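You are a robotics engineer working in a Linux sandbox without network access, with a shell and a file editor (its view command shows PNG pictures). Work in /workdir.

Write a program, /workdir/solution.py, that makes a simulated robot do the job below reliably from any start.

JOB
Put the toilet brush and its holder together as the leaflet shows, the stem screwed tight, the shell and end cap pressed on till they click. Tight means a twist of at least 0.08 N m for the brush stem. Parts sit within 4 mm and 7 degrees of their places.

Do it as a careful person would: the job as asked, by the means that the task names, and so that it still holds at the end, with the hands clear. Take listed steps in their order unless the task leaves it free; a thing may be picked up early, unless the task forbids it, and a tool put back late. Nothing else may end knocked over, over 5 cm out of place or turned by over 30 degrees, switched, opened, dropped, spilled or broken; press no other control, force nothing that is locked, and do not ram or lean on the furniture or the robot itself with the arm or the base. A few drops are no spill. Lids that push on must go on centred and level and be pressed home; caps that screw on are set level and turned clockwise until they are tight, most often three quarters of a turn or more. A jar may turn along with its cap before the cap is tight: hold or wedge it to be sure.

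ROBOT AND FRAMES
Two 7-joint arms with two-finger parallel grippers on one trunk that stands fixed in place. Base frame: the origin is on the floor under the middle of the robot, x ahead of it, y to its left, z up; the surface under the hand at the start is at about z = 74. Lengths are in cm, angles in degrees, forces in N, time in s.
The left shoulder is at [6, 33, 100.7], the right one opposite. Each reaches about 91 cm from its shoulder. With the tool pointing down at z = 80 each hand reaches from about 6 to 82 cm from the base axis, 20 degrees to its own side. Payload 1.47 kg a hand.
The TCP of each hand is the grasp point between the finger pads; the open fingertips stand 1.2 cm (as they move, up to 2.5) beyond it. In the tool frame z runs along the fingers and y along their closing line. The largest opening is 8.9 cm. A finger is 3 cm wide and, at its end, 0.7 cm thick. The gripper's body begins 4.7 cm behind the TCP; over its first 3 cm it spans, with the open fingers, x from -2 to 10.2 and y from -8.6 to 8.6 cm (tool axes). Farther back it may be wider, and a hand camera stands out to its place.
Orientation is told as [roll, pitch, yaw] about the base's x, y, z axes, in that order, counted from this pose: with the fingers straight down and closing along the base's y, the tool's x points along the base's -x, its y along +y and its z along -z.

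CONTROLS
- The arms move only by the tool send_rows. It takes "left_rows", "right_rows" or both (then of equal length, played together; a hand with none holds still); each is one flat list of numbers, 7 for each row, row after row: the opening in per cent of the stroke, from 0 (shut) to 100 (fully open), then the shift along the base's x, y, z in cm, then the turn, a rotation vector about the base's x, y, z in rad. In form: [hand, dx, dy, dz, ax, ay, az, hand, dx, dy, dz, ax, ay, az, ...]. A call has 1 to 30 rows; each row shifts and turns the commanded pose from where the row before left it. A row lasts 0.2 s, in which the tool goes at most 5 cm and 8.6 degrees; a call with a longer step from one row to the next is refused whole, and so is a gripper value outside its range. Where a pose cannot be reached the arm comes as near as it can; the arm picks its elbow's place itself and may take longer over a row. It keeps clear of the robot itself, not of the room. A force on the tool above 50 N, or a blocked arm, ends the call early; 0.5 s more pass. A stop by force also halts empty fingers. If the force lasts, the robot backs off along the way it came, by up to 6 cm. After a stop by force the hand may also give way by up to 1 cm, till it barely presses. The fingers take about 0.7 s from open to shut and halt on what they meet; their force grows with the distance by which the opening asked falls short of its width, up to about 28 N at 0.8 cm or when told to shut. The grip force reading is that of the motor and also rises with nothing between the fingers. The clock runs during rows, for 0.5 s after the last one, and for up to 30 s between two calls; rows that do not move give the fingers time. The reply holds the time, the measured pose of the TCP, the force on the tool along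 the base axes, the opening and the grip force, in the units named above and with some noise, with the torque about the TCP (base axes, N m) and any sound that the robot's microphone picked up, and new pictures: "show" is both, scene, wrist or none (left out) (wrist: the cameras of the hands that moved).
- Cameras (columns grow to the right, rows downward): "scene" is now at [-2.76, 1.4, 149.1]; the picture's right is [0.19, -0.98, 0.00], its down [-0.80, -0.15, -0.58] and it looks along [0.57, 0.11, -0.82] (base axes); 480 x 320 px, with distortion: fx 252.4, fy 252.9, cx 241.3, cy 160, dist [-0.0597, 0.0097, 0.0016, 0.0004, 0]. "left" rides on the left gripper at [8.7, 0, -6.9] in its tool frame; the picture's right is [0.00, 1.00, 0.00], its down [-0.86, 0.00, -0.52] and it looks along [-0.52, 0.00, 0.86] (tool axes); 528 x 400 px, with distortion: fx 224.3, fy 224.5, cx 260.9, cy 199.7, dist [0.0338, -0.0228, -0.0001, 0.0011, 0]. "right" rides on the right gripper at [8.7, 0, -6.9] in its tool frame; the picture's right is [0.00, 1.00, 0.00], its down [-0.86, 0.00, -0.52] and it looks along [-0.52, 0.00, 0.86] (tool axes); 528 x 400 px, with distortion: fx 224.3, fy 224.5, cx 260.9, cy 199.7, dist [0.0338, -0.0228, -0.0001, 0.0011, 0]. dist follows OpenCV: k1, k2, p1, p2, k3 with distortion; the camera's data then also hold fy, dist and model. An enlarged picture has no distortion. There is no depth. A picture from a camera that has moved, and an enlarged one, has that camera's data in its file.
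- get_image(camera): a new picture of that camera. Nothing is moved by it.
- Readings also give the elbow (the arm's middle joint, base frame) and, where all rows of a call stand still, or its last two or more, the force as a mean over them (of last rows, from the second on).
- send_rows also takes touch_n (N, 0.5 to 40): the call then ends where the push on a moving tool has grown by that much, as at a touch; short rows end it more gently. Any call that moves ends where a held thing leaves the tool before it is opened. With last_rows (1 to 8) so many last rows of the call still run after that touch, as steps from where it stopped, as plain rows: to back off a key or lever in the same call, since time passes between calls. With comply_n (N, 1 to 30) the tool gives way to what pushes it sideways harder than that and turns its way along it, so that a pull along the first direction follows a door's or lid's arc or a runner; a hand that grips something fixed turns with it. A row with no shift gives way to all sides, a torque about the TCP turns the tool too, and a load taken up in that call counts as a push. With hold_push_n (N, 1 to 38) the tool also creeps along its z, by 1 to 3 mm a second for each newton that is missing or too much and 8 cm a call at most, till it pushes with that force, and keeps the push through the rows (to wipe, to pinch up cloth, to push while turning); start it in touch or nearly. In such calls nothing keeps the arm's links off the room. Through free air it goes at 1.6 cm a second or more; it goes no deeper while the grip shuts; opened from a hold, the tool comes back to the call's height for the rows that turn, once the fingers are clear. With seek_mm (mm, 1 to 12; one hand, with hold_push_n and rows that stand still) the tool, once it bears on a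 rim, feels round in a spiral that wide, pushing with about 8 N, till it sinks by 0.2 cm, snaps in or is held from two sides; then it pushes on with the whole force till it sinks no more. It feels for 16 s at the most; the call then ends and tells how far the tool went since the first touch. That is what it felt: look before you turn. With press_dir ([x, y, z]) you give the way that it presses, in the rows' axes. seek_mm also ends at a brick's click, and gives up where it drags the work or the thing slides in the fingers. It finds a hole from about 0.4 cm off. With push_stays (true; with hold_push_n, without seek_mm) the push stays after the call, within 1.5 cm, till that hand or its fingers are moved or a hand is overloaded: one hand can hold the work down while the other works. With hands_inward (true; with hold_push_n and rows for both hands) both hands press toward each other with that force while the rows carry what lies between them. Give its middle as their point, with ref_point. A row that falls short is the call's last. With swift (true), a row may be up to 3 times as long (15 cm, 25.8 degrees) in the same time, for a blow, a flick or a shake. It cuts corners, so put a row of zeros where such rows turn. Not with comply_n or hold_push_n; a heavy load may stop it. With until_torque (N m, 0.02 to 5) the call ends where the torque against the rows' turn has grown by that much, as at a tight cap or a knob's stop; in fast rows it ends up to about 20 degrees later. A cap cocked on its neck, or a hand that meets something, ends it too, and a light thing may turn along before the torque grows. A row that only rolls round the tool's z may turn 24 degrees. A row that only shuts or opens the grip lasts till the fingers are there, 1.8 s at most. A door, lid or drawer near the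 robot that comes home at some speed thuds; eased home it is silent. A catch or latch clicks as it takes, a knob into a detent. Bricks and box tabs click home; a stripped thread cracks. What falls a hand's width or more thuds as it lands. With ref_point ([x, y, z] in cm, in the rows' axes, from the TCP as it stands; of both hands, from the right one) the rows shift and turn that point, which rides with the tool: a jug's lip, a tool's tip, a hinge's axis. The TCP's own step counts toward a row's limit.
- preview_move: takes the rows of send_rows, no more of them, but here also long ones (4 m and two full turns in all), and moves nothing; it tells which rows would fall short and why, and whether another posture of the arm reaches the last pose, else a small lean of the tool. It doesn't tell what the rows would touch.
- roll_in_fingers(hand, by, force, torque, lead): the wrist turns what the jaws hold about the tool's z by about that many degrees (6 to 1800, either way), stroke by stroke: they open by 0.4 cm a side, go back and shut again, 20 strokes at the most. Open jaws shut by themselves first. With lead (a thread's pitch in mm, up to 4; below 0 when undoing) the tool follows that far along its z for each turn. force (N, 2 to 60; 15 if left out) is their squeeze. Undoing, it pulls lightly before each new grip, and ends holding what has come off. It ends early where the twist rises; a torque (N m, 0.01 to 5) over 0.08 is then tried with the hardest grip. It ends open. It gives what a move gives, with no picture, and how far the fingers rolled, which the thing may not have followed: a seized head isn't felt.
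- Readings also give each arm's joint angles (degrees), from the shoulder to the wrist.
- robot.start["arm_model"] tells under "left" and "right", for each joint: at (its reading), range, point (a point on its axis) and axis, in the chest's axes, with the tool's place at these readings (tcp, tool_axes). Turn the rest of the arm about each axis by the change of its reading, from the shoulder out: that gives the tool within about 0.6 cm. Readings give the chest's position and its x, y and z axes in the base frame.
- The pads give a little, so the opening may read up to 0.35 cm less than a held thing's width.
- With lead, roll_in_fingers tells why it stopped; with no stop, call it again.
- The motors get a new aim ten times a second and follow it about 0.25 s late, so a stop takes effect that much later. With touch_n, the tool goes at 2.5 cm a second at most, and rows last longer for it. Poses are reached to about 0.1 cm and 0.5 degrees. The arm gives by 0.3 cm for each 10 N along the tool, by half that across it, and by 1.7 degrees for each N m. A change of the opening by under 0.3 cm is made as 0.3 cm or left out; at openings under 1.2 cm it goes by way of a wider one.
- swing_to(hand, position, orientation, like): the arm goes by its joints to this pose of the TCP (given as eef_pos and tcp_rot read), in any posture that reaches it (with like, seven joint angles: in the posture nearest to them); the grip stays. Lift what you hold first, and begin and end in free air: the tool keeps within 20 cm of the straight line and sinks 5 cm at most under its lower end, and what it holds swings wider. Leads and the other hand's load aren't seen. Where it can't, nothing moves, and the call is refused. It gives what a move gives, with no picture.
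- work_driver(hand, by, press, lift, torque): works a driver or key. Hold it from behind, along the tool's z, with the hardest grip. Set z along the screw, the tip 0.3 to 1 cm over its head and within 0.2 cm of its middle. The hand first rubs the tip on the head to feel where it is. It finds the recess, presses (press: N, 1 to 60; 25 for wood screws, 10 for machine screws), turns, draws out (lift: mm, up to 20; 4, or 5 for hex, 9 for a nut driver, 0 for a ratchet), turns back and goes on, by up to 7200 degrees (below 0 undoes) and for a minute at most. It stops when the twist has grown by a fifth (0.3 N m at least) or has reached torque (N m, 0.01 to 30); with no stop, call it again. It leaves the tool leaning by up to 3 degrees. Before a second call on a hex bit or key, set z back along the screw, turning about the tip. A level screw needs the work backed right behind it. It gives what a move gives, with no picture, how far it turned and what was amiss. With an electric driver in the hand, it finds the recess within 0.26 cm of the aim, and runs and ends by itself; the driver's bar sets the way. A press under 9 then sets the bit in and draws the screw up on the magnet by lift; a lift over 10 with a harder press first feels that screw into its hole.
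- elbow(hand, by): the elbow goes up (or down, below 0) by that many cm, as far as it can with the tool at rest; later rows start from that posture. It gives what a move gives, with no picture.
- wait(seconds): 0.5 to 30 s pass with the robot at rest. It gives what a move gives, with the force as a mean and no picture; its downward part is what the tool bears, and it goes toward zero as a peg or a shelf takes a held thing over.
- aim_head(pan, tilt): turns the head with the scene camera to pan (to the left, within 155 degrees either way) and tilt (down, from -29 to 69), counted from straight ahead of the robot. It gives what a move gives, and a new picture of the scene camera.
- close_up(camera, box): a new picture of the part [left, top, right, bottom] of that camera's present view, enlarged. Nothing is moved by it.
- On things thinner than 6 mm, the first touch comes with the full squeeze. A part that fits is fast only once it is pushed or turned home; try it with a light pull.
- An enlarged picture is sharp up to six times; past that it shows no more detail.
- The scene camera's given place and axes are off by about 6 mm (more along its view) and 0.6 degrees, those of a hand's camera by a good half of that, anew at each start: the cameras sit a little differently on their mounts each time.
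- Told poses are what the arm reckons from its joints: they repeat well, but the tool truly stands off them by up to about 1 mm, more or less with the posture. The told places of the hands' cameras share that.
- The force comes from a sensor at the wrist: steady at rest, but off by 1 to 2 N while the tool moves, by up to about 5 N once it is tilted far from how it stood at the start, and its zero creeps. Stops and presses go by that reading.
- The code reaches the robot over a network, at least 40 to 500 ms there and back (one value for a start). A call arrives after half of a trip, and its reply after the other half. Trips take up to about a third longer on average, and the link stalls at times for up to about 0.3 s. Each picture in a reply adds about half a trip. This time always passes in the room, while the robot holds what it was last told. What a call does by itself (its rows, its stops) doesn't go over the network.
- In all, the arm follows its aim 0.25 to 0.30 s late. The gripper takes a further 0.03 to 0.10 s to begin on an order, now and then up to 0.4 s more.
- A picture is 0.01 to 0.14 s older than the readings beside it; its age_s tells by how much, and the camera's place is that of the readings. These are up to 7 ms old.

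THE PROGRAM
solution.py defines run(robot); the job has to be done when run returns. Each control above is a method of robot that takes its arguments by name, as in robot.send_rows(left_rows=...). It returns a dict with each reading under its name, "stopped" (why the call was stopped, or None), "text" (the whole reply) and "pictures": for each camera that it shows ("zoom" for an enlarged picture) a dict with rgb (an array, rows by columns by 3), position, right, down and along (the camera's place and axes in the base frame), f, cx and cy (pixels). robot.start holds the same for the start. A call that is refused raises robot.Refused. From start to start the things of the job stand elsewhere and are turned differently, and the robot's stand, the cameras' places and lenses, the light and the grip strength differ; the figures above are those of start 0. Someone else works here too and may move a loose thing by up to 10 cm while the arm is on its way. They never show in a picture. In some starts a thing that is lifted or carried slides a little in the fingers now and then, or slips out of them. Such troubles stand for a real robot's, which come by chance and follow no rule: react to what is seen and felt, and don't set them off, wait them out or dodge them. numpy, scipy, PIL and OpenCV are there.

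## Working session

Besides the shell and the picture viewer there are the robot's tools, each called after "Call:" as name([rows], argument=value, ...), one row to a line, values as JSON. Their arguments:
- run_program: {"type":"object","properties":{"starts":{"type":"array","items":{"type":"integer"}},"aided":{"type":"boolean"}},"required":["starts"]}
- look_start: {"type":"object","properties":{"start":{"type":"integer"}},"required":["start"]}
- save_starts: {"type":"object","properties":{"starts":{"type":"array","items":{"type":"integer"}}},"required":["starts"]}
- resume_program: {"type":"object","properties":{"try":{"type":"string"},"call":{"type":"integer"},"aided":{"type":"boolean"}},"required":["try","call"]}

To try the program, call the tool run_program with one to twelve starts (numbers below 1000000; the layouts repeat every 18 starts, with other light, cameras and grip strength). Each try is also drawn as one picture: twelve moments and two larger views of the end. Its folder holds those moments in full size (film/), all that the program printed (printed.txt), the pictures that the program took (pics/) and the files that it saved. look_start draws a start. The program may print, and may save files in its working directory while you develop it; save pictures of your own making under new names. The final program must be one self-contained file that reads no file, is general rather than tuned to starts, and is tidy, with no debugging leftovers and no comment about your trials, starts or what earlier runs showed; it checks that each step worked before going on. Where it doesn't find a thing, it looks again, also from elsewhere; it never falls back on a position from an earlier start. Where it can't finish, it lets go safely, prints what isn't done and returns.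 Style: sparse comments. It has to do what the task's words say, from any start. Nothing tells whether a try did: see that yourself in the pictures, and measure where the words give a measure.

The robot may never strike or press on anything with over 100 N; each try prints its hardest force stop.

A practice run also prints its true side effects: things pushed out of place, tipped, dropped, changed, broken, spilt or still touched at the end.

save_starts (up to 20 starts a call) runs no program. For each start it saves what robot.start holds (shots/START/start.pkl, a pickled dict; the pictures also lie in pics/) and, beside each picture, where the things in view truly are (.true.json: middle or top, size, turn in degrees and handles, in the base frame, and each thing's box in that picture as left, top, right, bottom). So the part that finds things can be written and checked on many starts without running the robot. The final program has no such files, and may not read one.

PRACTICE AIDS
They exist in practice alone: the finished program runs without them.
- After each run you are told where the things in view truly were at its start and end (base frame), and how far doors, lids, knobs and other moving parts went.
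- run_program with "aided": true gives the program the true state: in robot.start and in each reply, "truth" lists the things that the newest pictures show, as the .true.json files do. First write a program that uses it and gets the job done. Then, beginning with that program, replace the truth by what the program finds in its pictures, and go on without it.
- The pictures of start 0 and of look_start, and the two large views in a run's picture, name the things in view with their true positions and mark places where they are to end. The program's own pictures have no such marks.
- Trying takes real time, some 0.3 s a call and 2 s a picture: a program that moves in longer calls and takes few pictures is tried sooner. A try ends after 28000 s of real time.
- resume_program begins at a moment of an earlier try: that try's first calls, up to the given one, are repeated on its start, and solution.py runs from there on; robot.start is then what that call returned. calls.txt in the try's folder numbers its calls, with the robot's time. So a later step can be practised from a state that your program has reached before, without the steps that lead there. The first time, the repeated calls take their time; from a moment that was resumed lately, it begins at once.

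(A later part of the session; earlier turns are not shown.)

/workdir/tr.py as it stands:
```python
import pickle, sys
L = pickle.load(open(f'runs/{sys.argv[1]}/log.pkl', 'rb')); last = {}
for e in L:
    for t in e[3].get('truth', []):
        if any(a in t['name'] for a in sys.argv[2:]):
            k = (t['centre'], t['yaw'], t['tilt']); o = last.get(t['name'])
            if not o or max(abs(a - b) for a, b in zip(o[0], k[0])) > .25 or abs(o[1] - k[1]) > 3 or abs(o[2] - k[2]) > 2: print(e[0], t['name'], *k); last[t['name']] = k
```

```bash
cd /workdir && cat src/j_job.py
```

```text
# ---------------------------------------------------------------- the job

class Job:
    ORDER = 'shell', 'cup', 'head', 'guard', 'stem', 'grip', 'cap'
    ATTEMPTS = 12
    TWIST = 0.11
    # Where a hand's camera stands, the way that it faces and how far it looks down.
    OUTLOOKS = {'left': [((46, 6, 117), 90, 65), ((48, 38, 125), 180, 98), ((48, 60, 117), -90, 70)],
                'right': [((44, 14, 117), -90, 68), ((48, -10, 125), 180, 98), ((48, -34, 117), 90, 65)]}
    PARKS = {'left': ((30, 70, 116), -68, 35), 'right': ((34, -46, 114), 72, 35)}

    def __init__(self, robot):
        self.link = Link(robot)
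        self.arms = [Arm(self.link, side) for side in ('left', 'right')]
        self.scene = Scene(self.link, self.arms)
        for arm in self.arms:
            arm.parked = self.outlook(arm, *self.PARKS[arm.side])[1]

    def travel(self, arm, goal, posture):
        Room(self.scene, arm).travel(goal, posture)

    def outlook(self, arm, position, azimuth, dip):
        eye = shift(position) @ turn(Z, azimuth) @ turn(Y, dip) @ frame(Y, Z, X, (0, 0, 0))
        tool = eye @ inv(self.scene.cameras[arm].mount)
        return tool, arm.chain.reach([tool])[0][0]

    def look_from(self, arm, outlook):
        goal, posture = self.outlook(arm, *outlook)
        if distance(arm.tool, goal) > 1:
            self.travel(arm, goal, posture)
        if not arm.load:
            arm.open()

    def park(self, *arms):
        for arm in arms or self.arms:
            self.look_from(arm, self.PARKS[arm.side])

    def survey(self):
        """Pairs of views of the table, taken side by side from above by each free hand."""
        pairs = []
        for arm in self.arms:
            for outlook in [] if arm.load else self.OUTLOOKS[arm.side]:
                with contextlib.suppress(Setback):
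                    self.look_from(arm, outlook)
                    first = self.scene.picture(arm)
                    arm.slide(arm.tool @ shift(4.5 * Y))
                    pairs.append((first, self.scene.picture(arm)))
            self.park(arm)
        return pairs

    def locate(self, part):
        """Makes sure where a loose part is: where it was, in the holder, or anywhere on the table."""
        scene = self.scene
        self.locate_holder()
        scene.review(part)
        if part.pose is not None and scene.inspect(part):
            return
        if scene.search_holder(part) or scene.search(part, scene.overview()) and scene.inspect(part):
            return
        views = [first for first, _ in self.survey()] + scene.overview([None])
        if not (scene.search(part, views, ((12, 92), (-70, 85))) and scene.inspect(part)):
            raise Setback('it is nowhere to be seen')

    def locate_holder(self):
        scene = self.scene
        base = scene.mounted[:2][-1]
        before = base.pose
        self.park()
        if before is not None and base not in scene.measure(scene.mounted, scene.look(base.skin[:200])):
            return
        if not (scene.search(base, scene.overview()) or scene.search(base, [first for first, _ in self.survey()])):
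            raise Setback('the holder is nowhere to be seen')
        for thing in scene.mounted:
            if thing is not base:
                thing.pose = base.pose @ inv(before) @ thing.pose

    def take(self, part, choice):
        """Brings the hand up to the part, looks once more and shuts the fingers on it."""
        arm, grasp, expected = choice.arm, choice.grasp, part.pose
        arm.open(grasp.opening)
        self.travel(arm, expected @ choice.turn @ grasp.approach[0], choice.posture)
        if not self.scene.inspect(part, arm) or distance(expected, part.pose) > 2 or angle(expected, part.pose) > 25:
            raise Setback('it is not as it was')
        place = part.pose @ choice.turn
        arm.slide(place @ grasp.approach[0])
        try:
            if arm.feel(place @ grasp.approach[-1]) > 0.5:
                raise Setback('something is in the way of the fingers')
            if grasp.raising:
                arm.follow(place @ grasp.raising)
            arm.shut_on(part, grasp)
        except Setback:
            arm.slide(place @ grasp.approach[-1], 1)
            arm.slide(place @ grasp.approach[0])
            raise
        return arm

    def nudge(self, part):
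        arm, width, start, way, posture = Plan(self.scene, part).nudging()
        arm.open(width)
        self.travel(arm, shift(Plan.STANDOFF * Z) @ start, posture)
        if arm.feel(start) < 0.5:
            arm.feel(shift(way) @ start)
            part.pose = arm.tool @ inv(start) @ part.pose
        arm.slide(shift(Plan.STANDOFF * Z - unit(way)) @ arm.tool)

    def pick_up(self, part):
        if not (choice := Plan(self.scene, part).pick()):
            self.nudge(part)
            raise Setback('it had to be pushed to a freer spot')
        arm = self.take(part, choice)
        arm.slide(shift(4 * Z) @ arm.tool, 1.4)
        return arm

    def let_go(self, arm):
        arm.open(arm.grasp.width + 2)
        arm.slide(arm.tool @ shift(-5 * Z))

    def set_down(self, arm):
        with contextlib.suppress(Setback):
            self.park(self.scene.partner(arm))
            self.travel(arm, *Plan(self.scene, arm.load).lowering(arm))
        if arm.load:
            arm.feel(shift((TABLE - arm.tool[2, 3]) * Z) @ arm.tool, 4)
            self.let_go(arm)

    def hand_over(self, giver, meeting):
        part = giver.load
        self.travel(giver, meeting.place @ giver.grasp.tool, meeting.posture)
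        try:
            taker = self.take(part, meeting.taking)
        finally:
            giver.update_hold()
        self.let_go(giver)
        self.park(giver)
        return taker

    def bring(self, arm, part):
        """Carries the part over the holder, by way of the other hand if need be; gives the arm that has it."""
        for _ in range(3):
            self.park(self.scene.partner(arm))
            plan = Plan(self.scene, part)
            if choice := plan.seating(arm, arm.grasp):
                self.travel(arm, self.scene.entry(part, plan.HOVER) @ choice.turn @ arm.grasp.tool, choice.posture)
                return arm
            if not (meeting := plan.passing(arm, arm.grasp, 1) or plan.passing(arm, arm.grasp, 2)):
                break
            arm = self.hand_over(arm, meeting)
        raise Setback('no hand can bring it to its place')

    def look_at_joint(self, part, arm=None):
        """Measures the part and the top of the holder in the same pictures."""
        scene, summit = self.scene, self.scene.summit
        rim = summit.skin[summit.skin[:, 2] > summit.top[2] - 5]
        missing = scene.measure([part, *scene.mounted], scene.look(np.r_[part.skin[:100], rim[:100]]), arm)
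        if part in missing:
            raise Setback('it does not show where it should')
        return summit not in missing

    def align(self, arm, part):
        for _ in range(4):
            if not self.look_at_joint(part, arm):
                self.locate_holder()
                raise Setback('the holder is not where it was')
            arm.update_hold()
            aim = self.scene.entry(part, 0.7)
            close = norm((aim - part.pose)[:2, 3]) < 0.3 and angle(aim, part.pose) < 2.5
            arm.slide(aim @ inv(arm.hold), 1)
            if close:
                return

    def insert(self, arm, part):
        scene = self.scene
        self.align(arm, part)
        above, home = arm.tool, scene.seat(part) @ inv(arm.hold)
        arm.feel(shift(-0.15 * Z) @ home, 5)
        for width in (3, 5):
            if scene.rise(part) > part.catch:
                arm.push(10, arm.tool, seek_mm=width)
        if not scene.is_in_place(part, part.catch, 0.8):
            arm.slide(shift(2 * Z) @ above)
            raise Setback('it did not go in')
        if scene.rise(part) > 1:
            arm.slide(shift((0.1 - scene.rise(part)) * Z) @ arm.tool, 0.4)
        if part.push:
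            self.bear_down(arm, part, (0.8 * part.push, part.push))
        if not isinstance(part, Stem):
            self.let_go(arm)
            part.pose = scene.seat(part)

    def bear_down(self, arm, part, forces):
        """Pushes with each of the forces in turn, or till the part clicks, and eases off."""
        line = arm.tool
        for force in forces:
            if self.has_clicked(part) or arm.push(force, line):
                break
        arm.push(2, line)

    def press(self, part, forces):
        """Presses on the part's top with an empty hand."""
        choice = Plan(self.scene, part).pressing()
        arm, above = choice.arm, shift(Plan.STANDOFF * Z) @ choice.turn @ choice.grasp.tool
        self.park(self.scene.partner(arm))
        arm.open()
        self.travel(arm, part.pose @ above, choice.posture)
        self.look_at_joint(part, arm)
        above = shift(part.top) @ turn(Z, heading(part.pose)) @ shift(-part.shape.box[1] * Z) @ above
        arm.open(choice.grasp.width)
        arm.slide(above)
        if arm.feel(shift(-(Plan.STANDOFF + 0.5) * Z) @ above) < 1.2:
            self.bear_down(arm, part, forces)
        arm.open(min(choice.grasp.width + 2, STROKE))
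        arm.slide(above)

    def has_clicked(self, part):
        return part.clicks and 'snap' in self.link.sounds

    def click(self, part):
        for _ in range(2):
            if not self.has_clicked(part):
                self.press(part, (15, 25, 32, 38, 38))
        if not self.has_clicked(part):
            if isinstance(part, Shell):  # it only clicks the right way up
                part.reverse()
                part.certainty = 1
            raise Setback('it did not click')
        part.pose = self.scene.seat(part)

    def take_by_top(self, arm, stem):
        """Gives an arm that holds the standing stem along its tool's z."""
        if arm and abs(apply(inv(arm.tool), stem.top)[0]) < 0.35 and lean(arm.tool @ DOWN) < 2:
            return arm
        if arm:
            self.let_go(arm)
        choice = Plan(self.scene, stem).pick()
        if not (choice and choice.grasp.seats):
            raise Setback('no hand can turn it')
        return self.take(stem, choice)

    def screw(self, arm, stem):
        """Screws the stem tight, with an eye on the guard: a jolt can throw that out of its seat."""
        scene, guard = self.scene, self.scene.things['guard']
        arm.load = None
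        for _ in range(6):
            tight = 'torque asked' in arm.act('roll_in_fingers', hand=arm.side, by=480, lead=1, torque=self.TWIST)
            if tight or not scene.still_sits(guard):
                break
        self.let_go(arm)
        self.locate_holder()
        stem.pose = scene.seat(stem)
        if not scene.still_sits(guard):
            self.mount(guard)
        if not tight:
            raise Setback('it is not tight yet')

    def straighten(self, part):
        """Turns a part that lies askew on its seat till it goes in."""
        arm = self.take(part, Plan(self.scene, part).turning())
        above = pose(self.scene.seat(part)[:3, :3], part.pose[:3, 3] + 0.15 * Z)
        arm.follow(between(part.pose, above) @ inv(arm.hold))
        arm.feel(shift(-self.scene.rise(part) * Z) @ arm.tool, 3)
        self.let_go(arm)

    def settle(self, part):
        """Makes sure that the part sits in its place, and presses on it where it stands proud."""
        scene = self.scene
        for force in (part.push + 8, 36, None):
            self.park()
            if not scene.search_holder(part):
                raise Setback('it does not show in the holder')
            if scene.is_in_place(part, 0.22):
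                part.pose = scene.seat(part) if part.concealed else part.pose
                return
            if not (force and scene.is_in_place(part, max(part.catch, 1))):
                raise Setback('it does not sit in its place')
            self.press(part, (force, force))

    def attempt(self, part):
        scene, arm = self.scene, self.scene.bearer
        if not (arm or self.has_clicked(part)):
            self.locate(part)
            if not scene.is_in_place(part, part.catch):
                if isinstance(part, Guard) and distance(part.pose, scene.seat(part)) < 2:
                    self.straighten(part)
                else:
                    arm = self.pick_up(part)
        if arm:
            arm = self.bring(arm, part)
            self.insert(arm, part)
        if isinstance(part, Stem):
            self.screw(self.take_by_top(arm, part), part)
        if part.clicks:
            self.click(part)
        else:
            self.settle(part)

    def mount(self, part):
        scene, failures_in_hand = self.scene, 0
        self.link.sounds, part.freedom = '', LOOSE
        scene.mounted = [thing for thing in scene.mounted if thing is not part]
        for _ in range(self.ATTEMPTS):
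            try:
                if failures_in_hand > 2:
                    self.set_down(scene.bearer)
                self.attempt(part)
            except Setback as setback:
                print(f'{part.name}: {setback}')
                failures_in_hand = failures_in_hand + 1 if scene.bearer else 0
            else:
                part.freedom = MOUNTED
                scene.mounted.append(part)
                return
        raise Setback(f'the {part.name} could not be put in its place')

    def withdraw(self):
        for arm in self.arms:
            with contextlib.suppress(Setback):
                if arm.load:
                    self.set_down(arm)
                self.park(arm)

    def assemble(self):
        """Does the job and gives the names of the parts that are not in their places."""
        scene = self.scene
        parts = [scene.things[name] for name in self.ORDER]
        try:
            scene.take_stock(self.survey())
            for part in parts:
                self.mount(part)
            self.locate_holder()
        except Setback as setback:
            print(f'Stopped: {setback}.')
        self.withdraw()
        return [part.name for part in parts if part not in scene.mounted or not scene.still_sits(part)]


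def run(robot):
    if undone := Job(robot).assemble():
        print(f'Not done. These are not in their places: {", ".join(undone)}.')
    else:
        print('The brush and its holder are put together.')
```

```bash
cd /workdir && cat src/g_scene.py src/h_move.py
```

```text
DOUBTFUL, FAIR, LIKELY, CERTAIN = 0.52, 0.65, 0.8, 0.92


class Scene:
    """What the cameras have told of the things on the table."""

    def __init__(self, link, arms):
        self.link, self.arms = link, arms
        self.cameras = {arm: Camera(arm.side, link.readings['pictures'][arm.side], arm) for arm in arms}
        self.cameras[None] = Camera('scene', link('aim_head', pan=15, tilt=52)['pictures']['scene'])
        self.things = {kind.name: kind() for kind in
                       (Rack, Foot, Cup, Guard, Board, Leaflet, Grip, Cap, Head, Shell, Stem)}
        self.mounted = [self.things['foot']]
        self.clutter = np.zeros((0, 3))

    @property
    def found(self):
        return [thing for thing in self.things.values() if thing.pose is not None]

    @property
    def figures(self):
        return [Figure(arm) for arm in self.arms]

    @property
    def bearer(self):
        return next((arm for arm in self.arms if arm.load), None)

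    def partner(self, arm):
        return self.arms[arm is self.arms[0]]

    def floor(self, points):
        """The height of the table or the board under the points."""
        heights = np.full(points.shape[:-1], TABLE)
        for board in self.found:
            if isinstance(board, Board):
                heights[board.covers(points)] = TABLE + 0.8
        return heights

    def picture(self, arm):
        camera = self.cameras[arm]
        return View(camera, self.link('get_image', camera=camera.name)['pictures'][camera.name], self.figures)

    def look(self, points, arms=None):
        """Enlarged pictures of the points from each camera that has them in sight."""
        views, figures = [], self.figures
        for camera in map(self.cameras.get, arms or self.cameras):
            sight = Sight(camera, figures)
            pixels = sight.project(points[sight.shows(points)])
            if len(pixels) < 0.2 * len(points):
                continue
            low, high = pixels.min(0), pixels.max(0)
            span = high - low + 2.5 * sight.scale(points.mean(0))
            half = np.clip((span / camera.size).max(), 1 / 6, 0.99) * camera.size / 2
            centre = np.clip((low + high) / 2, half, camera.size - half)
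            reply = self.link('close_up', camera=camera.name, box=np.r_[centre - half, centre + half].tolist())
            views.append(View(camera, reply['pictures']['zoom'], figures))
        return views

    def overview(self, arms=None):
        strips = [lattice(np.linspace(20, 76, 8), np.linspace(y - 22, y + 22, 8), (TABLE, TABLE + 8))
                  for y in (-20, 13, 46)]
        return [view for strip in strips for view in self.look(strip, arms)]

    def take_stock(self, pairs):
        """Finds the things, the errors of the cameras and the clutter from pairs of views taken side by side."""
        views = [first for first, _ in pairs] + self.overview([None])
        every = views + [second for _, second in pairs]
        table = lattice(np.arange(30, 60), np.arange(0, 30), [TABLE])
        for camera in self.cameras.values():
            tints = [sample(view.tint, view.project(table))[view.shows(table)]
                     for view in views if view.camera is camera]
            camera.table_tint = np.median(np.concatenate(tints), 0)
        things = list(self.things.values())
        for group, trusted in (things[:5], views[:len(pairs)]), (things[5:], views):
            for thing in group:
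                self.search(thing, trusted)
            exact = [thing for thing in self.found if not isinstance(thing, Leaflet)]
            fit(exact, every, self.found, (1, 0.6, 0.3, 0.15, 0.05), 120, calibrate=True)
        self.map_clutter(pairs, every)

    def map_clutter(self, pairs, views):
        """Keeps the raised points that belong to no known thing and that two pairs of views agree on."""
        clouds = [stereo_points(*pair) for pair in pairs]
        clouds = [thinned(cloud[cloud[:, 2] > TABLE + 2.5], 0.5) for cloud in clouds]
        points = thinned(np.concatenate(clouds), 0.8)
        known = cKDTree(np.concatenate([thing.skin for thing in self.found]))
        points = points[known.query(points, distance_upper_bound=4)[0] > 3]
        points = points[sum(view.is_blank(points) for view in views) < 2]
        points = points[sum(cKDTree(cloud).query_ball_point(points, 2, return_length=True) > 3 for cloud in clouds) > 1]
        points = points[cKDTree(points).query_ball_point(points, 3, return_length=True) > 18]
        columns = np.concatenate([points - drop * Z for drop in range(30)])
        self.clutter = thinned(columns[columns[:, 2] > TABLE], 1)

    def search(self, thing, views, area=((15, 88), (-45, 70))):
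        """Looks for the thing all over the area, in each way that it may rest; tells whether it showed."""
        others = [other for other in self.found if other is not thing
                  and not (thing in self.mounted and other in self.mounted)]
        spots = lattice(*[np.arange(low, high, thing.shape.step) for low, high in area], [TABLE])
        for other in others:
            if Leaflet in (type(thing), type(other)) or isinstance(other, Board) and isinstance(thing, Board):
                spots = spots[~other.covers(spots, 0.8 * thing.shape.box[1, :2].min())]
        rests = [UPRIGHT] if thing in self.mounted else thing.rests
        if isinstance(thing, Part):
            spots[:, 2] = self.floor(spots) if thing.freedom is LOOSE else thing.pose[2, 3]
        best, thing.pose, thing.certainty = DOUBTFUL, thing.pose if thing in self.mounted else None, 0
        for poses in (12 * [guesses(thing, rest, views, spots) for rest in rests])[:12]:
            if best < LIKELY:
                best = self.try_poses(thing, itertools.islice(poses, 4), views, others, best)
        return best > DOUBTFUL

    @staticmethod
    def try_poses(thing, poses, views, others, best, expected=False):
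        """Fits the thing from each pose, keeps the result with the most evidence above best and gives that."""
        chosen, others = thing.pose, [other for other in others if other is not thing]
        for thing.pose in poses:
            fit([thing], views, others, (thing.shape.step, 0.4, 0.2, 0.1, 0.04), 100)
            score = evidence(thing, views, others, expected)
            if score > best and not any(other.tint is thing.tint and thing.overlap(other) > 0.3 for other in others):
                best, chosen = score, thing.pose
            if best > CERTAIN:
                break
        thing.pose = chosen
        return best

    def measure(self, things, views, arm=None):
        """Fits the things, as that arm's camera has them; tells which of them the views do not bear out."""
        before = [thing.pose for thing in things]
        fit(things, views, self.found, anchor=arm)
        if self.bearer and self.bearer.load in things:
            self.search_hand(self.bearer, views)
            fit(things, views, self.found, (0.15, 0.08, 0.03), anchor=arm)
        missing = []
        for thing, earlier in zip(things, before):
            if evidence(thing, views, self.found, expected=True) < FAIR:
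                thing.pose = earlier
                missing.append(thing)
                if thing in self.mounted[1:]:
                    thing.pose = self.seat(thing)
        return missing

    def inspect(self, part, arm=None):
        """Looks closely at a loose part, and at which way round it is; tells whether it is there."""
        views = self.look(part.skin[:200])
        if self.measure([part], views, arm):
            return False
        if part.reversible and not self.is_in_place(part, 1.5, 1):
            ways = [part.pose]
            part.certainty += self.credit(part, views)
            part.reverse()
            fit([part], views, self.found, anchor=arm)
            part.certainty -= self.credit(part, views)
            part.pose, part.certainty = [*ways, part.pose][int(part.certainty < 0)], abs(part.certainty)
        return True

    def credit(self, part, views):
        """The evidence for a part's pose, less where that has it floating over the table or sunk into it."""
        gap = abs((part.skin[:, 2] - self.floor(part.skin)).min())
        return evidence(part, views, self.found, expected=True) - 0.4 * np.clip(gap - 0.3, 0, 0.5)

    def search_hand(self, arm, views):
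        """Tries where the arm's load may have slid or swung to between the pads; the less it shows, the farther."""
        score, axis = evidence(arm.load, views, self.found, expected=True), arm.hold[:3, 2]
        slips = lattice(0.8 * np.arange(-9, 10), (-0.9, 0, 0.9), range(-48, 49, 12))
        count = 0 if score > CERTAIN else 12 if score > FAIR else 150
        slips = slips[np.argsort(np.abs(slips) @ (0.5, 1, 0.08))[:count]]
        poses = [arm.tool @ turn(Y, swing) @ shift(along * axis + aside * np.cross(Y, axis)) @ arm.hold
                 for along, aside, swing in slips]
        self.try_poses(arm.load, poses, views, self.found, score + 0.03, expected=True)

    def search_holder(self, part):
        """Tells whether the part is in its place or on the way there."""
        part.pose = UPRIGHT if part.pose is None else part.pose
        seat = self.seat(part)
        askew = [seat @ shift(0.7 * Z) @ turn(Z, yaw) for yaw in range(20, part.period, 20) if not part.concealed]
        places = [seat, *between(seat, self.entry(part, 0), 0.8), *askew]
        views = self.look(sweep(np.array(places), part.shape.skin[:50]).reshape(-1, 3))
        if self.try_poses(part, places, views, self.found, FAIR, expected=True) > FAIR:
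            return part not in self.measure([part, *self.mounted], views)
        part.pose = None
        return False

    def still_sits(self, part):
        shows = part not in self.measure(self.mounted, self.look(part.skin[:200]))
        return (shows or part.concealed) and self.is_in_place(part, 0.4, 0.4)

    def review(self, current):
        """Looks again for those other loose parts that are not where they were."""
        if loose := {part: part.pose for part in self.found if part.freedom is LOOSE and part is not current}:
            for part in self.measure(list(loose), self.look(np.concatenate([part.skin[:40] for part in loose]))):
                if not self.inspect(part) and not self.search(part, self.overview()):
                    part.pose = loose[part]

    def seat(self, part):
        """The part's place in the holder, turned as near to the part as its symmetry allows."""
        mate = self.things[part.mate].pose
        twist = heading(part.pose) - heading(mate)
        if part.period:
            twist = part.period * round(twist / part.period)
        return shift(apply(mate, part.level * Z)) @ turn(Z, heading(mate) + twist)

    @property
    def summit(self):
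        """The mounted thing that reaches highest: the next part has to pass its top."""
        return max(self.mounted, key=lambda thing: thing.top[2])

    def entry(self, part, height):
        return pose(self.seat(part)[:3, :3], self.summit.top + height * Z)

    def rise(self, part):
        return part.pose[2, 3] - self.seat(part)[2, 3]

    def is_in_place(self, part, rise, aside=0.33):
        seat = self.seat(part)
        aside, skew = (0.9, 25) if part.concealed else (aside, 6.5)
        lined_up = norm((part.pose - seat)[:2, 3]) < aside and angle(seat, part.pose) < skew
        return lined_up and -0.3 < self.rise(part) < rise


# ---------------------------------------------------------------- planning

Exit = collections.namedtuple('Exit', 'cost tool posture')


class Room:
    """What one arm has to keep clear of: as things stand or, when planning ahead, with the other arm parked."""

    def __init__(self, scene, arm, ignore=None, ahead=False):
        self.arm, self.chain, self.floor = arm, arm.chain, scene.floor
        partner = scene.partner(arm)
        posture = (partner.parked if ahead else partner.joints)[None]
        self.balls = partner.chain.balls(posture)
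        hand = apply(partner.chain.forward(posture)[0][0], box_points(hand_boxes(partner.opening), 1))
        points = [scene.clutter, hand]
        for thing in scene.found:
            if thing not in (ignore, arm.load):
                points.append(thing.skin[thing.shape.skin[:, 2] > 0.9] if isinstance(thing, Board) else thing.skin)
        self.points = np.concatenate(points)
        self.tree = cKDTree(self.points)

    def floor_gap(self, points):
        return (points[..., 2] - self.floor(points)).min(1)

    def link_gap(self, q):
        balls = self.chain.balls(q)
        gap = np.minimum(self.tree.query(balls, distance_upper_bound=12)[0], balls[..., 2] - TABLE) - Chain.RADII
        return np.min([gap.min(1), ball_gap(balls, self.balls), balls[:, -4:, 0].min(1) - TRUNK], 0)

    def rate(self, ways, boxes):
        """For each run of tool poses, a cost that is infinite where it can't be done, and the posture to begin in."""
        ways = np.array(ways)
        costs, postures = np.zeros(len(ways)), np.zeros((len(ways), 7))
        corners = box_points(boxes, 2.5)
        bulk = boxes + (boxes[:, 0, 2] < -3)[:, None, None] * [[-0.4], [0.4]]
        for tools in ways.transpose(1, 0, 2, 3):
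            costs[(self.floor_gap(sweep(tools, corners)) < 0.12) | (self.chain.stretch(tools) > 2.2)] = np.inf
            live = np.isfinite(costs)
            gap = box_distance(bulk, tools[live], self.points)
            costs[live] = np.maximum(costs[live], np.where(gap > 0.08, np.maximum(0, 1.5 - gap), np.inf))
        live = np.flatnonzero(np.isfinite(costs))
        if len(live):
            q, strain = self.chain.reach(ways[live, -1])
            for tools in ways[live].transpose(1, 0, 2, 3)[::-1]:
                q, cost = self.chain.solve(tools, q, 10)
                gap = self.link_gap(q)
                strain = np.maximum(strain, np.where((gap > 0.3) & (cost < 2.2), cost + np.maximum(0, 2 - gap), np.inf))
            costs[live], postures[live] = costs[live] + strain, q
        return costs, postures

    def gaps(self, tools, q):
        """How far the arm, as it is now with its load, stays from everything at each of the poses."""
        boxes = hand_boxes(self.arm.opening)
        gaps = [box_distance(boxes, tools, self.points), self.floor_gap(sweep(tools, box_points(boxes, 5))),
                self.link_gap(q) + 1]
        if self.arm.load:
            load = sweep(tools @ self.arm.hold, self.arm.load.shape.skin[:150])
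            gaps += [self.tree.query(load, distance_upper_bound=4)[0].min(1) - 0.4, self.floor_gap(load)]
        return np.min(gaps, 0)

    def exits(self, tool, posture, risk):
        """Poses straight up or back from this one, each with its posture and the cost of going there."""
        inward = unit((self.chain.points[0] - tool[:3, 3]) * [1, 1, 0])
        yield Exit(0, tool, posture)
        for way in Z, unit(Z + inward), -tool[:3, 2]:
            cost, q = 0, posture[None]
            for length in range(2, 32, 2):
                T = shift(length * way) @ tool
                q, strain = self.chain.solve([T], q, 4)
                cost += 0.005 + risk(T[None], q)
                if cost + strain[0] == np.inf:
                    break
                if length % 6 == 0:
                    yield Exit(cost, T, q[0])

    def crossing(self, out, back, lift):
        """Postures between two exits, with the shoulder lifted on the way; if it can be, a load is not swung wide."""
        t = np.linspace(0, 1, 4 + int(12 * max(np.abs(back.posture - out.posture).max(), 3 * lift)))[:, None]
        q = (1 - t) * out.posture + t * back.posture - lift * np.sin(np.pi * t) * np.eye(7)[1]
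        if self.arm.load:
            tools = self.chain.forward(q)[0]
            track = sweep(tools @ self.arm.hold, self.arm.load.shape.middle[None])[:, 0, :2 if lift else 3]
            tools[:, :track.shape[1], 3] += (1 - t) * track[0] + t * track[-1] - track
            straight, strain = self.chain.solve(tools, q, 4)
            if np.isfinite(strain).all() and np.abs(np.diff(straight, axis=0)).max() < 0.16:
                return straight
        return q

    def route(self, goal, posture):
        """The safest way to the goal: straight out, across by the joints, and straight in."""
        ends, postures = np.array([self.arm.tool, goal]), np.array([self.arm.joints, posture])
        margins = np.minimum(self.gaps(ends, postures), 2)[:, None]

        def risk(tools, q):
            gaps, away = self.gaps(tools, q), distance(ends[:, None], tools)
            if (gaps < np.minimum((margins - 0.4 + 0.05 * away).min(0), 0.3)).any():
                return np.inf
            return (np.maximum(0, np.minimum((margins + 0.15 * away).min(0), 3.5) - gaps) ** 2).sum()

        best, least = None, np.inf
        options = itertools.product(*[self.exits(T, q, risk) for T, q in zip(ends, postures)], (0, 0.3, 0.6))
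        for cost, out, back, lift in sorted(((out.cost + back.cost + 0.1 * lift, out, back, lift)
                                             for out, back, lift in options), key=lambda option: option[0]):
            if 2 * cost + 0.05 > least:
                break
            q = self.crossing(out, back, lift)
            cost += risk(self.chain.forward(q)[0], q)
            if cost < least:
                best, least = (out.tool, q, back.tool), cost
        return best

    def go(self, route, goal):
        if not route:
            raise Setback('there is no free way for the arm')
        arm, (out, postures, back) = self.arm, route
        tools = np.array([*self.chain.forward(postures[:-1])[0], back])
        stopped = arm.slide(out, 3)
        for leg in np.array_split(np.arange(len(tools)), 1 + len(tools) // (6 if arm.load else 11)):
            stopped = stopped or arm.swing(tools[leg[-1]], postures[leg[-1]])
        if stopped or arm.slide(goal) or distance(arm.tool, goal) > 0.8 or angle(arm.tool, goal) > 3:
            raise Setback('the arm did not get where it should')

    def travel(self, goal, posture):
        """Takes the arm to the goal, by way of its parking place where there is no direct route."""
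        if not (route := self.route(goal, posture)):
            parked = self.chain.forward(self.arm.parked[None])[0][0]
            self.go(self.route(parked, self.arm.parked), parked)
        self.go(route or self.route(goal, posture), goal)
```

```bash
cd /workdir && python3 tr.py 038_start185 stem | tail -40; grep -v '^ ' runs/038_start185/printed.txt | cut -c1-170 | tail -60; ls runs/038_start185
```

```text
1 brush stem [68.1, -10.1, 83.0] -90.0 0
256 brush stem [68.0, -10.0, 87.0] -90.0 0
257 brush stem [64.1, -9.1, 87.1] -114.0 27
258 brush stem [59.3, -8.0, 87.2] -161.0 50
259 brush stem [55.4, -7.0, 87.3] 148.0 58
260 brush stem [51.5, -5.8, 87.5] 107.0 55
261 brush stem [47.7, -4.8, 87.8] 75.0 45
262 brush stem [27.8, -1.2, 46.0] 169.0 89
263 brush stem [33.1, -4.2, 1.0] 168.0 93
264 brush stem [35.0, -4.8, 1.0] 162.0 93
>> survey
>> attempt shell
>> take shell 
<< take left c0.5 seatsTrue [ 0.    2.75 10.5 ] [ 0.  0. -1.]
>> insert left shell
>> press shell 
>> attempt cup
>> take cup 
<< take left c0.3 seatsTrue [-0.    0.   10.78] [ 0.  0. -1.]
>> insert left cup
>> attempt head
>> take head 
<< take left c0.4 seatsTrue [ 0.    0.31 12.25] [-0.   -0.34 -0.94]
>> insert left head
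>> attempt guard
>> take guard 
<< take left c0.3 seatsTrue [ 0.   -0.    3.73] [-0.  0. -1.]
>> insert left guard
>> attempt stem
>> take stem 
<< take right c0.0 seatsFalse [-0.85  0.    9.61] [ 0.94  0.   -0.34]
>> hand_over right 
stem: it slipped out of the fingers
>> attempt stem
stem: it had to be pushed to a freer spot
>> attempt stem
>> survey
stem: it is nowhere to be seen
>> attempt stem
>> survey
stem: it is nowhere to be seen
>> attempt stem
>> survey
stem: it is nowhere to be seen
>> attempt stem
stem: it had to be pushed to a freer spot
>> attempt stem
>> survey
stem: it is nowhere to be seen
>> attempt stem
>> survey
stem: it is nowhere to be seen
>> attempt stem
>> survey
stem: it is nowhere to be seen
>> attempt stem
>> survey
stem: it is nowhere to be seen
>> attempt stem
>> survey
stem: it is nowhere to be seen
>> attempt stem
>> survey
stem: it is nowhere to be seen
Stopped: the stem could not be put in its place.
Not done. These are not in their places: stem, grip, cap.
cpu 288 calls 1016
calls.txt
film
film.png
log.pkl
pics
printed.txt
solution.py
start.pkl
vis.pkl
```

```bash
cd /workdir && sed -n 255,275p runs/038_start185/calls.txt | cut -c1-220; ls runs/038_start185/film runs/038_start185/pics | head -40; cat tr.py; cat dev/drops.py
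```

```text
255 296.9 s send_rows
256 298.9 s send_rows
257 300.7 s swing_to
258 302.0 s swing_to
259 303.3 s swing_to
260 304.6 s swing_to
261 305.8 s swing_to
262 307.3 s swing_to
263 308.5 s send_rows
264 310.3 s send_rows
265 311.8 s swing_to
266 313.7 s swing_to
267 315.4 s send_rows
268 317.0 s send_rows
269 317.1 s close_up
270 317.2 s close_up
271 317.3 s close_up
272 317.7 s close_up
273 317.8 s close_up
274 317.9 s close_up
275 318.2 s close_up
runs/038_start185/film:
00_0s.png
01_29s.png
02_83s.png
03_133s.png
04_184s.png
05_258s.png
06_355s.png
07_493s.png
08_642s.png
09_790s.png
10_934s.png
11_1070s.png

runs/038_start185/pics:
000_left.json
000_left.png
000_right.json
000_right.png
000_scene.json
000_scene.png
001_scene.json
001_scene.png
006_left.json
006_left.png
008_left.json
008_left.png
013_left.json
013_left.png
015_left.json
015_left.png
020_left.json
020_left.png
022_left.json
022_left.png
033_right.json
033_right.png
036_right.json
036_right.png
042_right.json
import pickle, sys
L = pickle.load(open(f'runs/{sys.argv[1]}/log.pkl', 'rb')); last = {}
for e in L:
    for t in e[3].get('truth', []):
        if any(a in t['name'] for a in sys.argv[2:]):
            k = (t['centre'], t['yaw'], t['tilt']); o = last.get(t['name'])
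            if not o or max(abs(a - b) for a, b in zip(o[0], k[0])) > .25 or abs(o[1] - k[1]) > 3 or abs(o[2] - k[2]) > 2: print(e[0], t['name'], *k); last[t['name']] = k
import pickle, sys, glob, re, numpy as np
N = dict(shell='holder shell', cup='drip cup', head='brush head', guard='splash guard', stem='brush stem', grip='handle grip', cap='end cap')
for d in sorted(glob.glob('runs/0[2-9]*')):
    try: L = pickle.load(open(f'{d}/log.pkl', 'rb'))
    except Exception: continue
    n = 0; took = 0; takes = 0
    for l in open(f'{d}/printed.txt'):
        if m := re.match(r' #(\d+)', l): n = int(m[1])
        if l.startswith('<< take'): took = n; side = l.split()[2]; takes += 1
        if m := re.match(r'(\w+): it slipped', l):
            k = next(i for i in range(took, n) if L[i][3][side + '_opening'] < 0.15 or i == n - 1)
            end = [t['centre'] for e in L[n:n + 16] for t in e[3].get('truth', []) if t['name'] == N[m[1]]]
            r0, r1, r2 = L[took - 1][3], L[k - 1][3], L[k][3]
            print(d[5:], m[1], 'take', takes, 'call+', k + 1 - took, L[k][1][:4], 't', round(r1['time_s'] - r0['time_s'], 1), round(r2['time_s'] - r0['time_s'], 1), np.round(r0[side + '_eef_pos']), np.round(r1[side + '_eef_pos']), np.round(r2[side + '_eef_pos']), '->', end[-1:] )
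```

View /workdir/runs/038_start185/film.png

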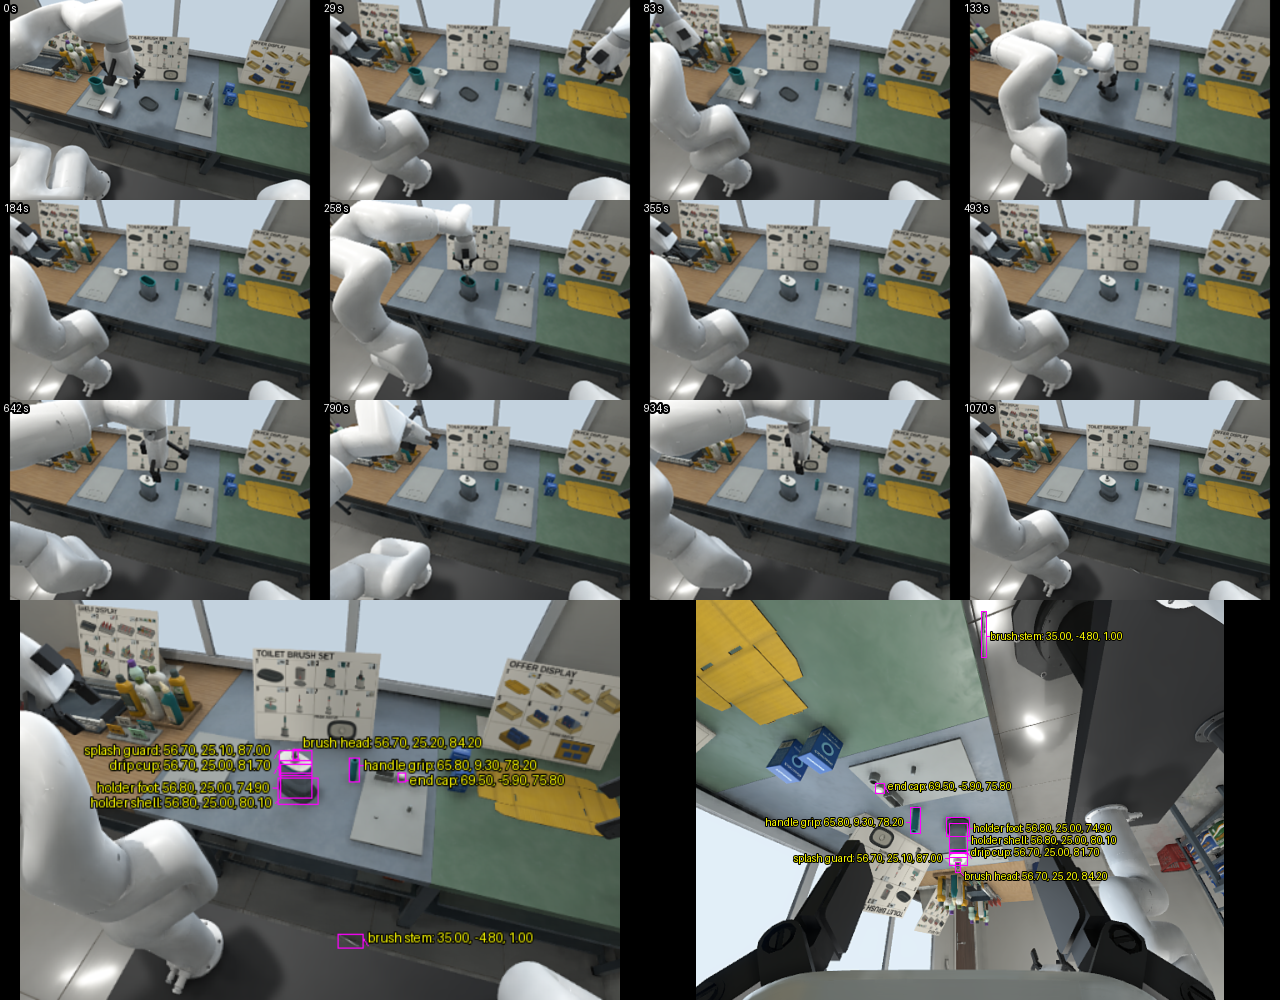

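```bash
cd /workdir && cat src/d_parts.py; ls shots | head -60; python3 dev/drops.py
```

```text
# Mean and spread of log brightness, green over red and blue over green, each against the table's.
METAL = (-0.1, -0.04, -0.04), (0.65, 0.055, 0.06)
DARK = (-0.6, 0, -0.02), (0.27, 0.08, 0.08)
TEAL = (-0.7, 0.65, -0.04), (0.6, 0.3, 0.12)
WHITE = (0.35, -0.07, -0.08), (0.28, 0.06, 0.06)
CREAM = (0.2, -0.1, -0.11), (0.4, 0.06, 0.06)

UPRIGHT, INVERTED, FLAT, ON_EDGE = np.eye(4), turn(X, 180), turn(X, 90), turn(Y, 90)
# How far a fit may shift a thing along x, y and z, and turn it about them.
LOOSE, LEVEL, MOUNTED = (2, 2, 1, 0.2, 0.2, 0.3), (2, 2, 0.05, 0.002, 0.002, 0.3), (1, 1, 0.1, 0.01, 0.01, 0.1)
TILTS = 0, 20, 45, 70, 90


class Thing:
    """Something on the table; its pose is None till it has been found. Clarity is the share of its edges that show."""

    name = ''
    lofts = ()
    spacing = 0.2
    period = 180
    rests = (UPRIGHT,)
    reversible = False
    tint = METAL
    clarity = 0.7
    freedom = LEVEL

    def __init__(self):
        self.shape = Shape(*self.lofts, spacing=self.spacing)
        self.pose = None

    @property
    def middle(self):
        return apply(self.pose, self.shape.middle)

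    @property
    def top(self):
        return apply(self.pose, self.shape.box[1] * Z)

    @property
    def skin(self):
        return apply(self.pose, self.shape.skin)

    def reverse(self):
        self.pose = self.pose @ turn(Y, 180, self.shape.middle)

    def covers(self, points, margin=0.2):
        return (np.abs(apply(inv(self.pose), points)) < self.shape.box[1] + margin)[..., :2].all(-1)

    def overlap(self, other):
        return (other.shape.tree.query(apply(inv(other.pose), self.skin[:100]))[0] < 0.4).mean()

    def may_hide(self, eye, other):
        ray = other.middle - eye
        t = np.clip((self.middle - eye) @ ray / (ray @ ray), 0, 1)
        return norm(eye + t * ray - self.middle) < self.shape.radius + t * other.shape.radius


class Leaflet(Thing):
    name = 'leaflet'
    lofts = [square((0, 0, 0), (21, 9.65, 0)) + list(square((21, 0.2, 26.4), (0, 0, 26.4)) + 5.3 * Y)]
    spacing = 0.6
    rests, period = (turn(Z, -135),), 90  # it faces the reader
    tint = CREAM


class Board(Thing):
    name = 'board'
    clarity = 0.75
    lofts = [square((0, 0, 0), (10, 15, 0), (10, 15, 0.8), (0, 0, 0.8))]
    spacing = 0.3


class Rack(Board):
    name = 'rack'
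    lofts = Board.lofts + [
        np.add(round_((1.3, 0.8), (1.3, 3.3), (0.95, 3.3), (0.95, 0.8), count=24), (5.5, 10, 0)),
        np.add(square((3, 1.3, 0.8), (3, 1.3, 3.2), (2.7, 1, 3.2), (2.7, 1, 0.8)), (-4, 10, 0)),
        np.add(round_((0, 0.8), (0.58, 0.8), (0.58, 3.2), (0, 3.2), count=16), (5, -1, 0)),
        np.add(round_((0, 0.8), (0.55, 0.8), (0.55, 1.3), (0, 1.3), count=16), (-4, -6, 0))]
    period = 360


class Foot(Thing):
    name = 'foot'
    tint = DARK
    freedom = MOUNTED
    lofts = [round_((0, 0.8), (0, 0)) + oval((1.4, 0), (1.4, 0.8), (0.8, 1.8), (0.3, 1.8), (0.06, 1.5), (0.06, 0.8))]


class Part(Thing):
    """A thing whose place is on its mate's axis, at a level above the mate's bottom.

    It has entered once it is within catch of that level, and goes home under a push of so many newtons.
    Of a concealed part little shows there, but it only goes down where its mate lines it up.
    """

    freedom = LOOSE
    grasps = presses = ()
    mate, level, catch, push = '', 0, 0.35, 0
    clicks = concealed = False

    def __init__(self):
        super().__init__()
        self.turns = np.array([turn(Z, yaw) for yaw in np.arange(0, 360, self.period or 22.5)])
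        self.grasps = [grasp for grasp in sorted(self.grasps, key=lambda grasp: grasp.cost)
                       if grasp.raising or box_distance(grasp.boxes(0.2), grasp.approach, self.shape.skin).min() > 0.05]
        self.certainty = 0


class Shell(Part):
    name = 'shell'
    clarity = 0.65
    lofts = [oval((-0.1, 0), (0, 0.3), (0, 10.5), (-0.2, 10.5), (-0.3, 10.2), (-0.3, 0))]
    rests = FLAT, ON_EDGE, UPRIGHT
    reversible = True
    grasps = (hooks(shift(10.5 * Z), 10.5, 0.3, True) + hooks(DOWN, 10.5, 0.3, False)
              + pinches(8.8, 5.8, (0, 20, 45), seats=True) + pinches(2.5, 5.8, (90, 135, 180)))
    mate, level = 'foot', 0.8
    presses = [Grasp(shift(5.8 * Z) @ DOWN, STROKE, 0, False)]  # with the palm: its rim is too thin for the fingertips
    clicks = True


class Cup(Part):
    name = 'cup'
    tint = TEAL
    lofts = [oval((-0.6, 0), (-0.4, 0.5), (-0.4, 8.5), (0, 8.5), (0, 9.7), (-0.5, 9.7), (-0.7, 9.4), (-0.7, 0.4))
             + round_((0, 0.4), (0, 0))]
    rests = UPRIGHT, turn(X, 87), turn(Y, 87), INVERTED
    reversible = True
    grasps = (hooks(shift(9.7 * Z), 9.7, 0.7, False) + pinches(9.35, 5.8, (0, 20, 45), seats=True)
              + pinches(2.5, 5, (90, 135, 180)))
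    mate, level = 'shell', 2
    presses = presses(9.7, 4.5)


class Head(Part):
    name = 'head'
    clarity = 0.5
    tint = DARK
    lofts = [[ring(a, b, z, 4) for a, b, z in ((0, 0, 0), (2.3, 0.3, 0), (2.48, 0.45, 0.3), (2.48, 0.45, 7.1))]
             + round_((0.7, 9), (0.7, 12.8), (0.28, 12.8), (0.28, 13.75), (0.2, 13.9), (0, 13.9))]
    rests = UPRIGHT, FLAT
    grasps = pinches(11.4, 1.4, TILTS, (0, 45, 90, 135), seats=True)
    mate, level = 'cup', 0.4
    presses = presses(13.9, 0)
    concealed = True


class Guard(Part):
    name = 'guard'
    clarity = 0.78
    tint = WHITE
    lofts = [oval((-1, 0), (-0.8, 0.25), (-0.8, 0.65), (0, 0.65), (0, 1.05))
             + round_((1.5, 1.05), (1.5, 2.35), (0.82, 2.35), (0.82, 0.25), (1, 0))]
    rests = UPRIGHT, INVERTED
    grasps = pinches(1.95, 3, (0, 20, 45), (0, 45, 90, 135), seats=True) + pinches(0.6, 5.8, (135, 160, 180))
    mate, level = 'cup', 9.05
    presses = presses(2.35, 1.9, (0, 90))


class Stem(Part):
    name = 'stem'
    clarity = 0.6
    lofts = [round_((0, 0), (0.79, 0), (0.79, 6.7), (1.1, 6.7), (1.1, 7), (0.6, 7), (0.6, 16.25), (0.45, 16.5),
                    (0, 16.5), count=32)]
    period = 0
    rests = UPRIGHT, FLAT
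    grasps = (pinches(15.2, 1.2, (0,), seats=True) + pinches(9.3, 1.2, (70, 90, 110))
              + pinches(4.6, 1.58, (45, 70, 90, 110, 135), cost=0.2))
    mate, level, catch = 'head', 12.8, 0.7
    presses = presses(16.5, 0)


class Grip(Part):
    name = 'grip'
    tint = TEAL
    lofts = [round_((0.78, 0), (1.18, 0), (1.18, 8.5), (0.78, 8.5), (0.64, 8.35), (0.64, 0.15), count=32)]
    period = 0
    rests = UPRIGHT, FLAT
    grasps = pinches(6.8, 2.36, TILTS, seats=True) + pinches(1.7, 2.36, (90, 135, 180))
    mate, level, catch, push = 'stem', 7, 9.3, 22
    presses = presses(8.5, 1.45)


class Cap(Part):
    name = 'cap'
    tint = WHITE
    lofts = [round_((0.72, 0), (1.25, 0), (1.25, 1.5), (0.8, 2), (0, 2), (0, 1.5), (0.61, 1.5), (0.61, 0.12), count=32)]
    spacing = 0.1
    period = 0
    rests = UPRIGHT, INVERTED, FLAT
    reversible = True
    grasps = (pinches(1.05, 2.5, TILTS, seats=True) + pinches(1.65, 2.5, (0,), seats=True, cost=1)
              + pinches(0.1, 2.5, (180,)))
    mate, level, catch, push = 'stem', 15.5, 0.6, 20
    presses = presses(2, 0)
    clicks = True
0
1
10
11
12
13
14
15
16
17
18
19
2
20
21
22
23
24
25
26
27
28
29
3
30
31
32
33
34
35
4
5
6
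7
8
9
022_start1 guard take 4 call+ 2 swin t 1.7 3.1 [54. 34. 78.] [54. 34. 82.] [54. 30. 87.] -> [[54.3, 32.5, 75.2]]
022_start1 grip take 8 call+ 1 send t 0.0 1.5 [ 61. -10.  77.] [ 61. -10.  77.] [ 61. -10.  81.] -> [[65.4, -9.9, 75.1]]
024_start0 stem take 8 call+ 3 swin t 4.3 6.2 [ 55. -20.  84.] [ 47. -18.  92.] [ 43. -10.  93.] -> [[38.0, -4.7, 75.7]]
024_start3 shell take 1 call+ 25 swin t 42.5 45.3 [21. 37. 86.] [ 58.   8. 108.] [ 60.  21. 118.] -> [[54.5, 38.5, 79.7]]
026_start16 cup take 3 call+ 2 swin t 1.6 3.6 [52. 44. 86.] [52. 44. 89.] [54. 35. 94.] -> [[52.9, 24.0, 76.7]]
027_start17 cup take 2 call+ 3 swin t 3.9 5.4 [47. 45. 86.] [53. 29. 97.] [ 52.  14. 102.] -> [[60.6, 25.8, 76.7]]
037_start187 guard take 4 call+ 2 swin t 2.1 4.0 [35. 42. 79.] [35. 42. 83.] [45. 35. 90.] -> [[45.5, 35.2, 75.2]]
037_start196 shell take 1 call+ 2 swin t 2.0 4.9 [64. 47. 86.] [64. 47. 90.] [ 76.  50. 103.] -> [[95.6, 48.7, 76.9]]
038_start181 cup take 2 call+ 3 swin t 4.0 4.7 [46. 47. 86.] [47. 40. 93.] [47. 40. 93.] -> [[47.1, 26.0, 77.5]]
038_start184 stem take 6 call+ 10 swin t 14.8 16.6 [48.  1. 93.] [49.  4. 97.] [ 51.   9. 102.] -> [[57.4, 15.1, 75.0]]
038_start185 stem take 5 call+ 7 swin t 8.9 10.4 [67. -9. 84.] [48. -5. 89.] [44. -4. 90.] -> [[35.0, -4.8, 1.0]]
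038_start187 head take 3 call+ 2 swin t 2.1 3.9 [ 40. -20.  88.] [ 40. -20.  92.] [ 43. -10.  97.] -> [[49.7, -5.4, 75.9]]
038_start196 shell take 1 call+ 1 send t 0.0 1.3 [64. 47. 86.] [64. 47. 86.] [64. 47. 89.] -> [[62.5, 48.4, 77.3]]
038_start196 shell take 2 call+ 1 send t 0.0 1.3 [64. 48. 86.] [64. 48. 86.] [64. 48. 89.] -> [[61.8, 49.4, 77.3]]
```

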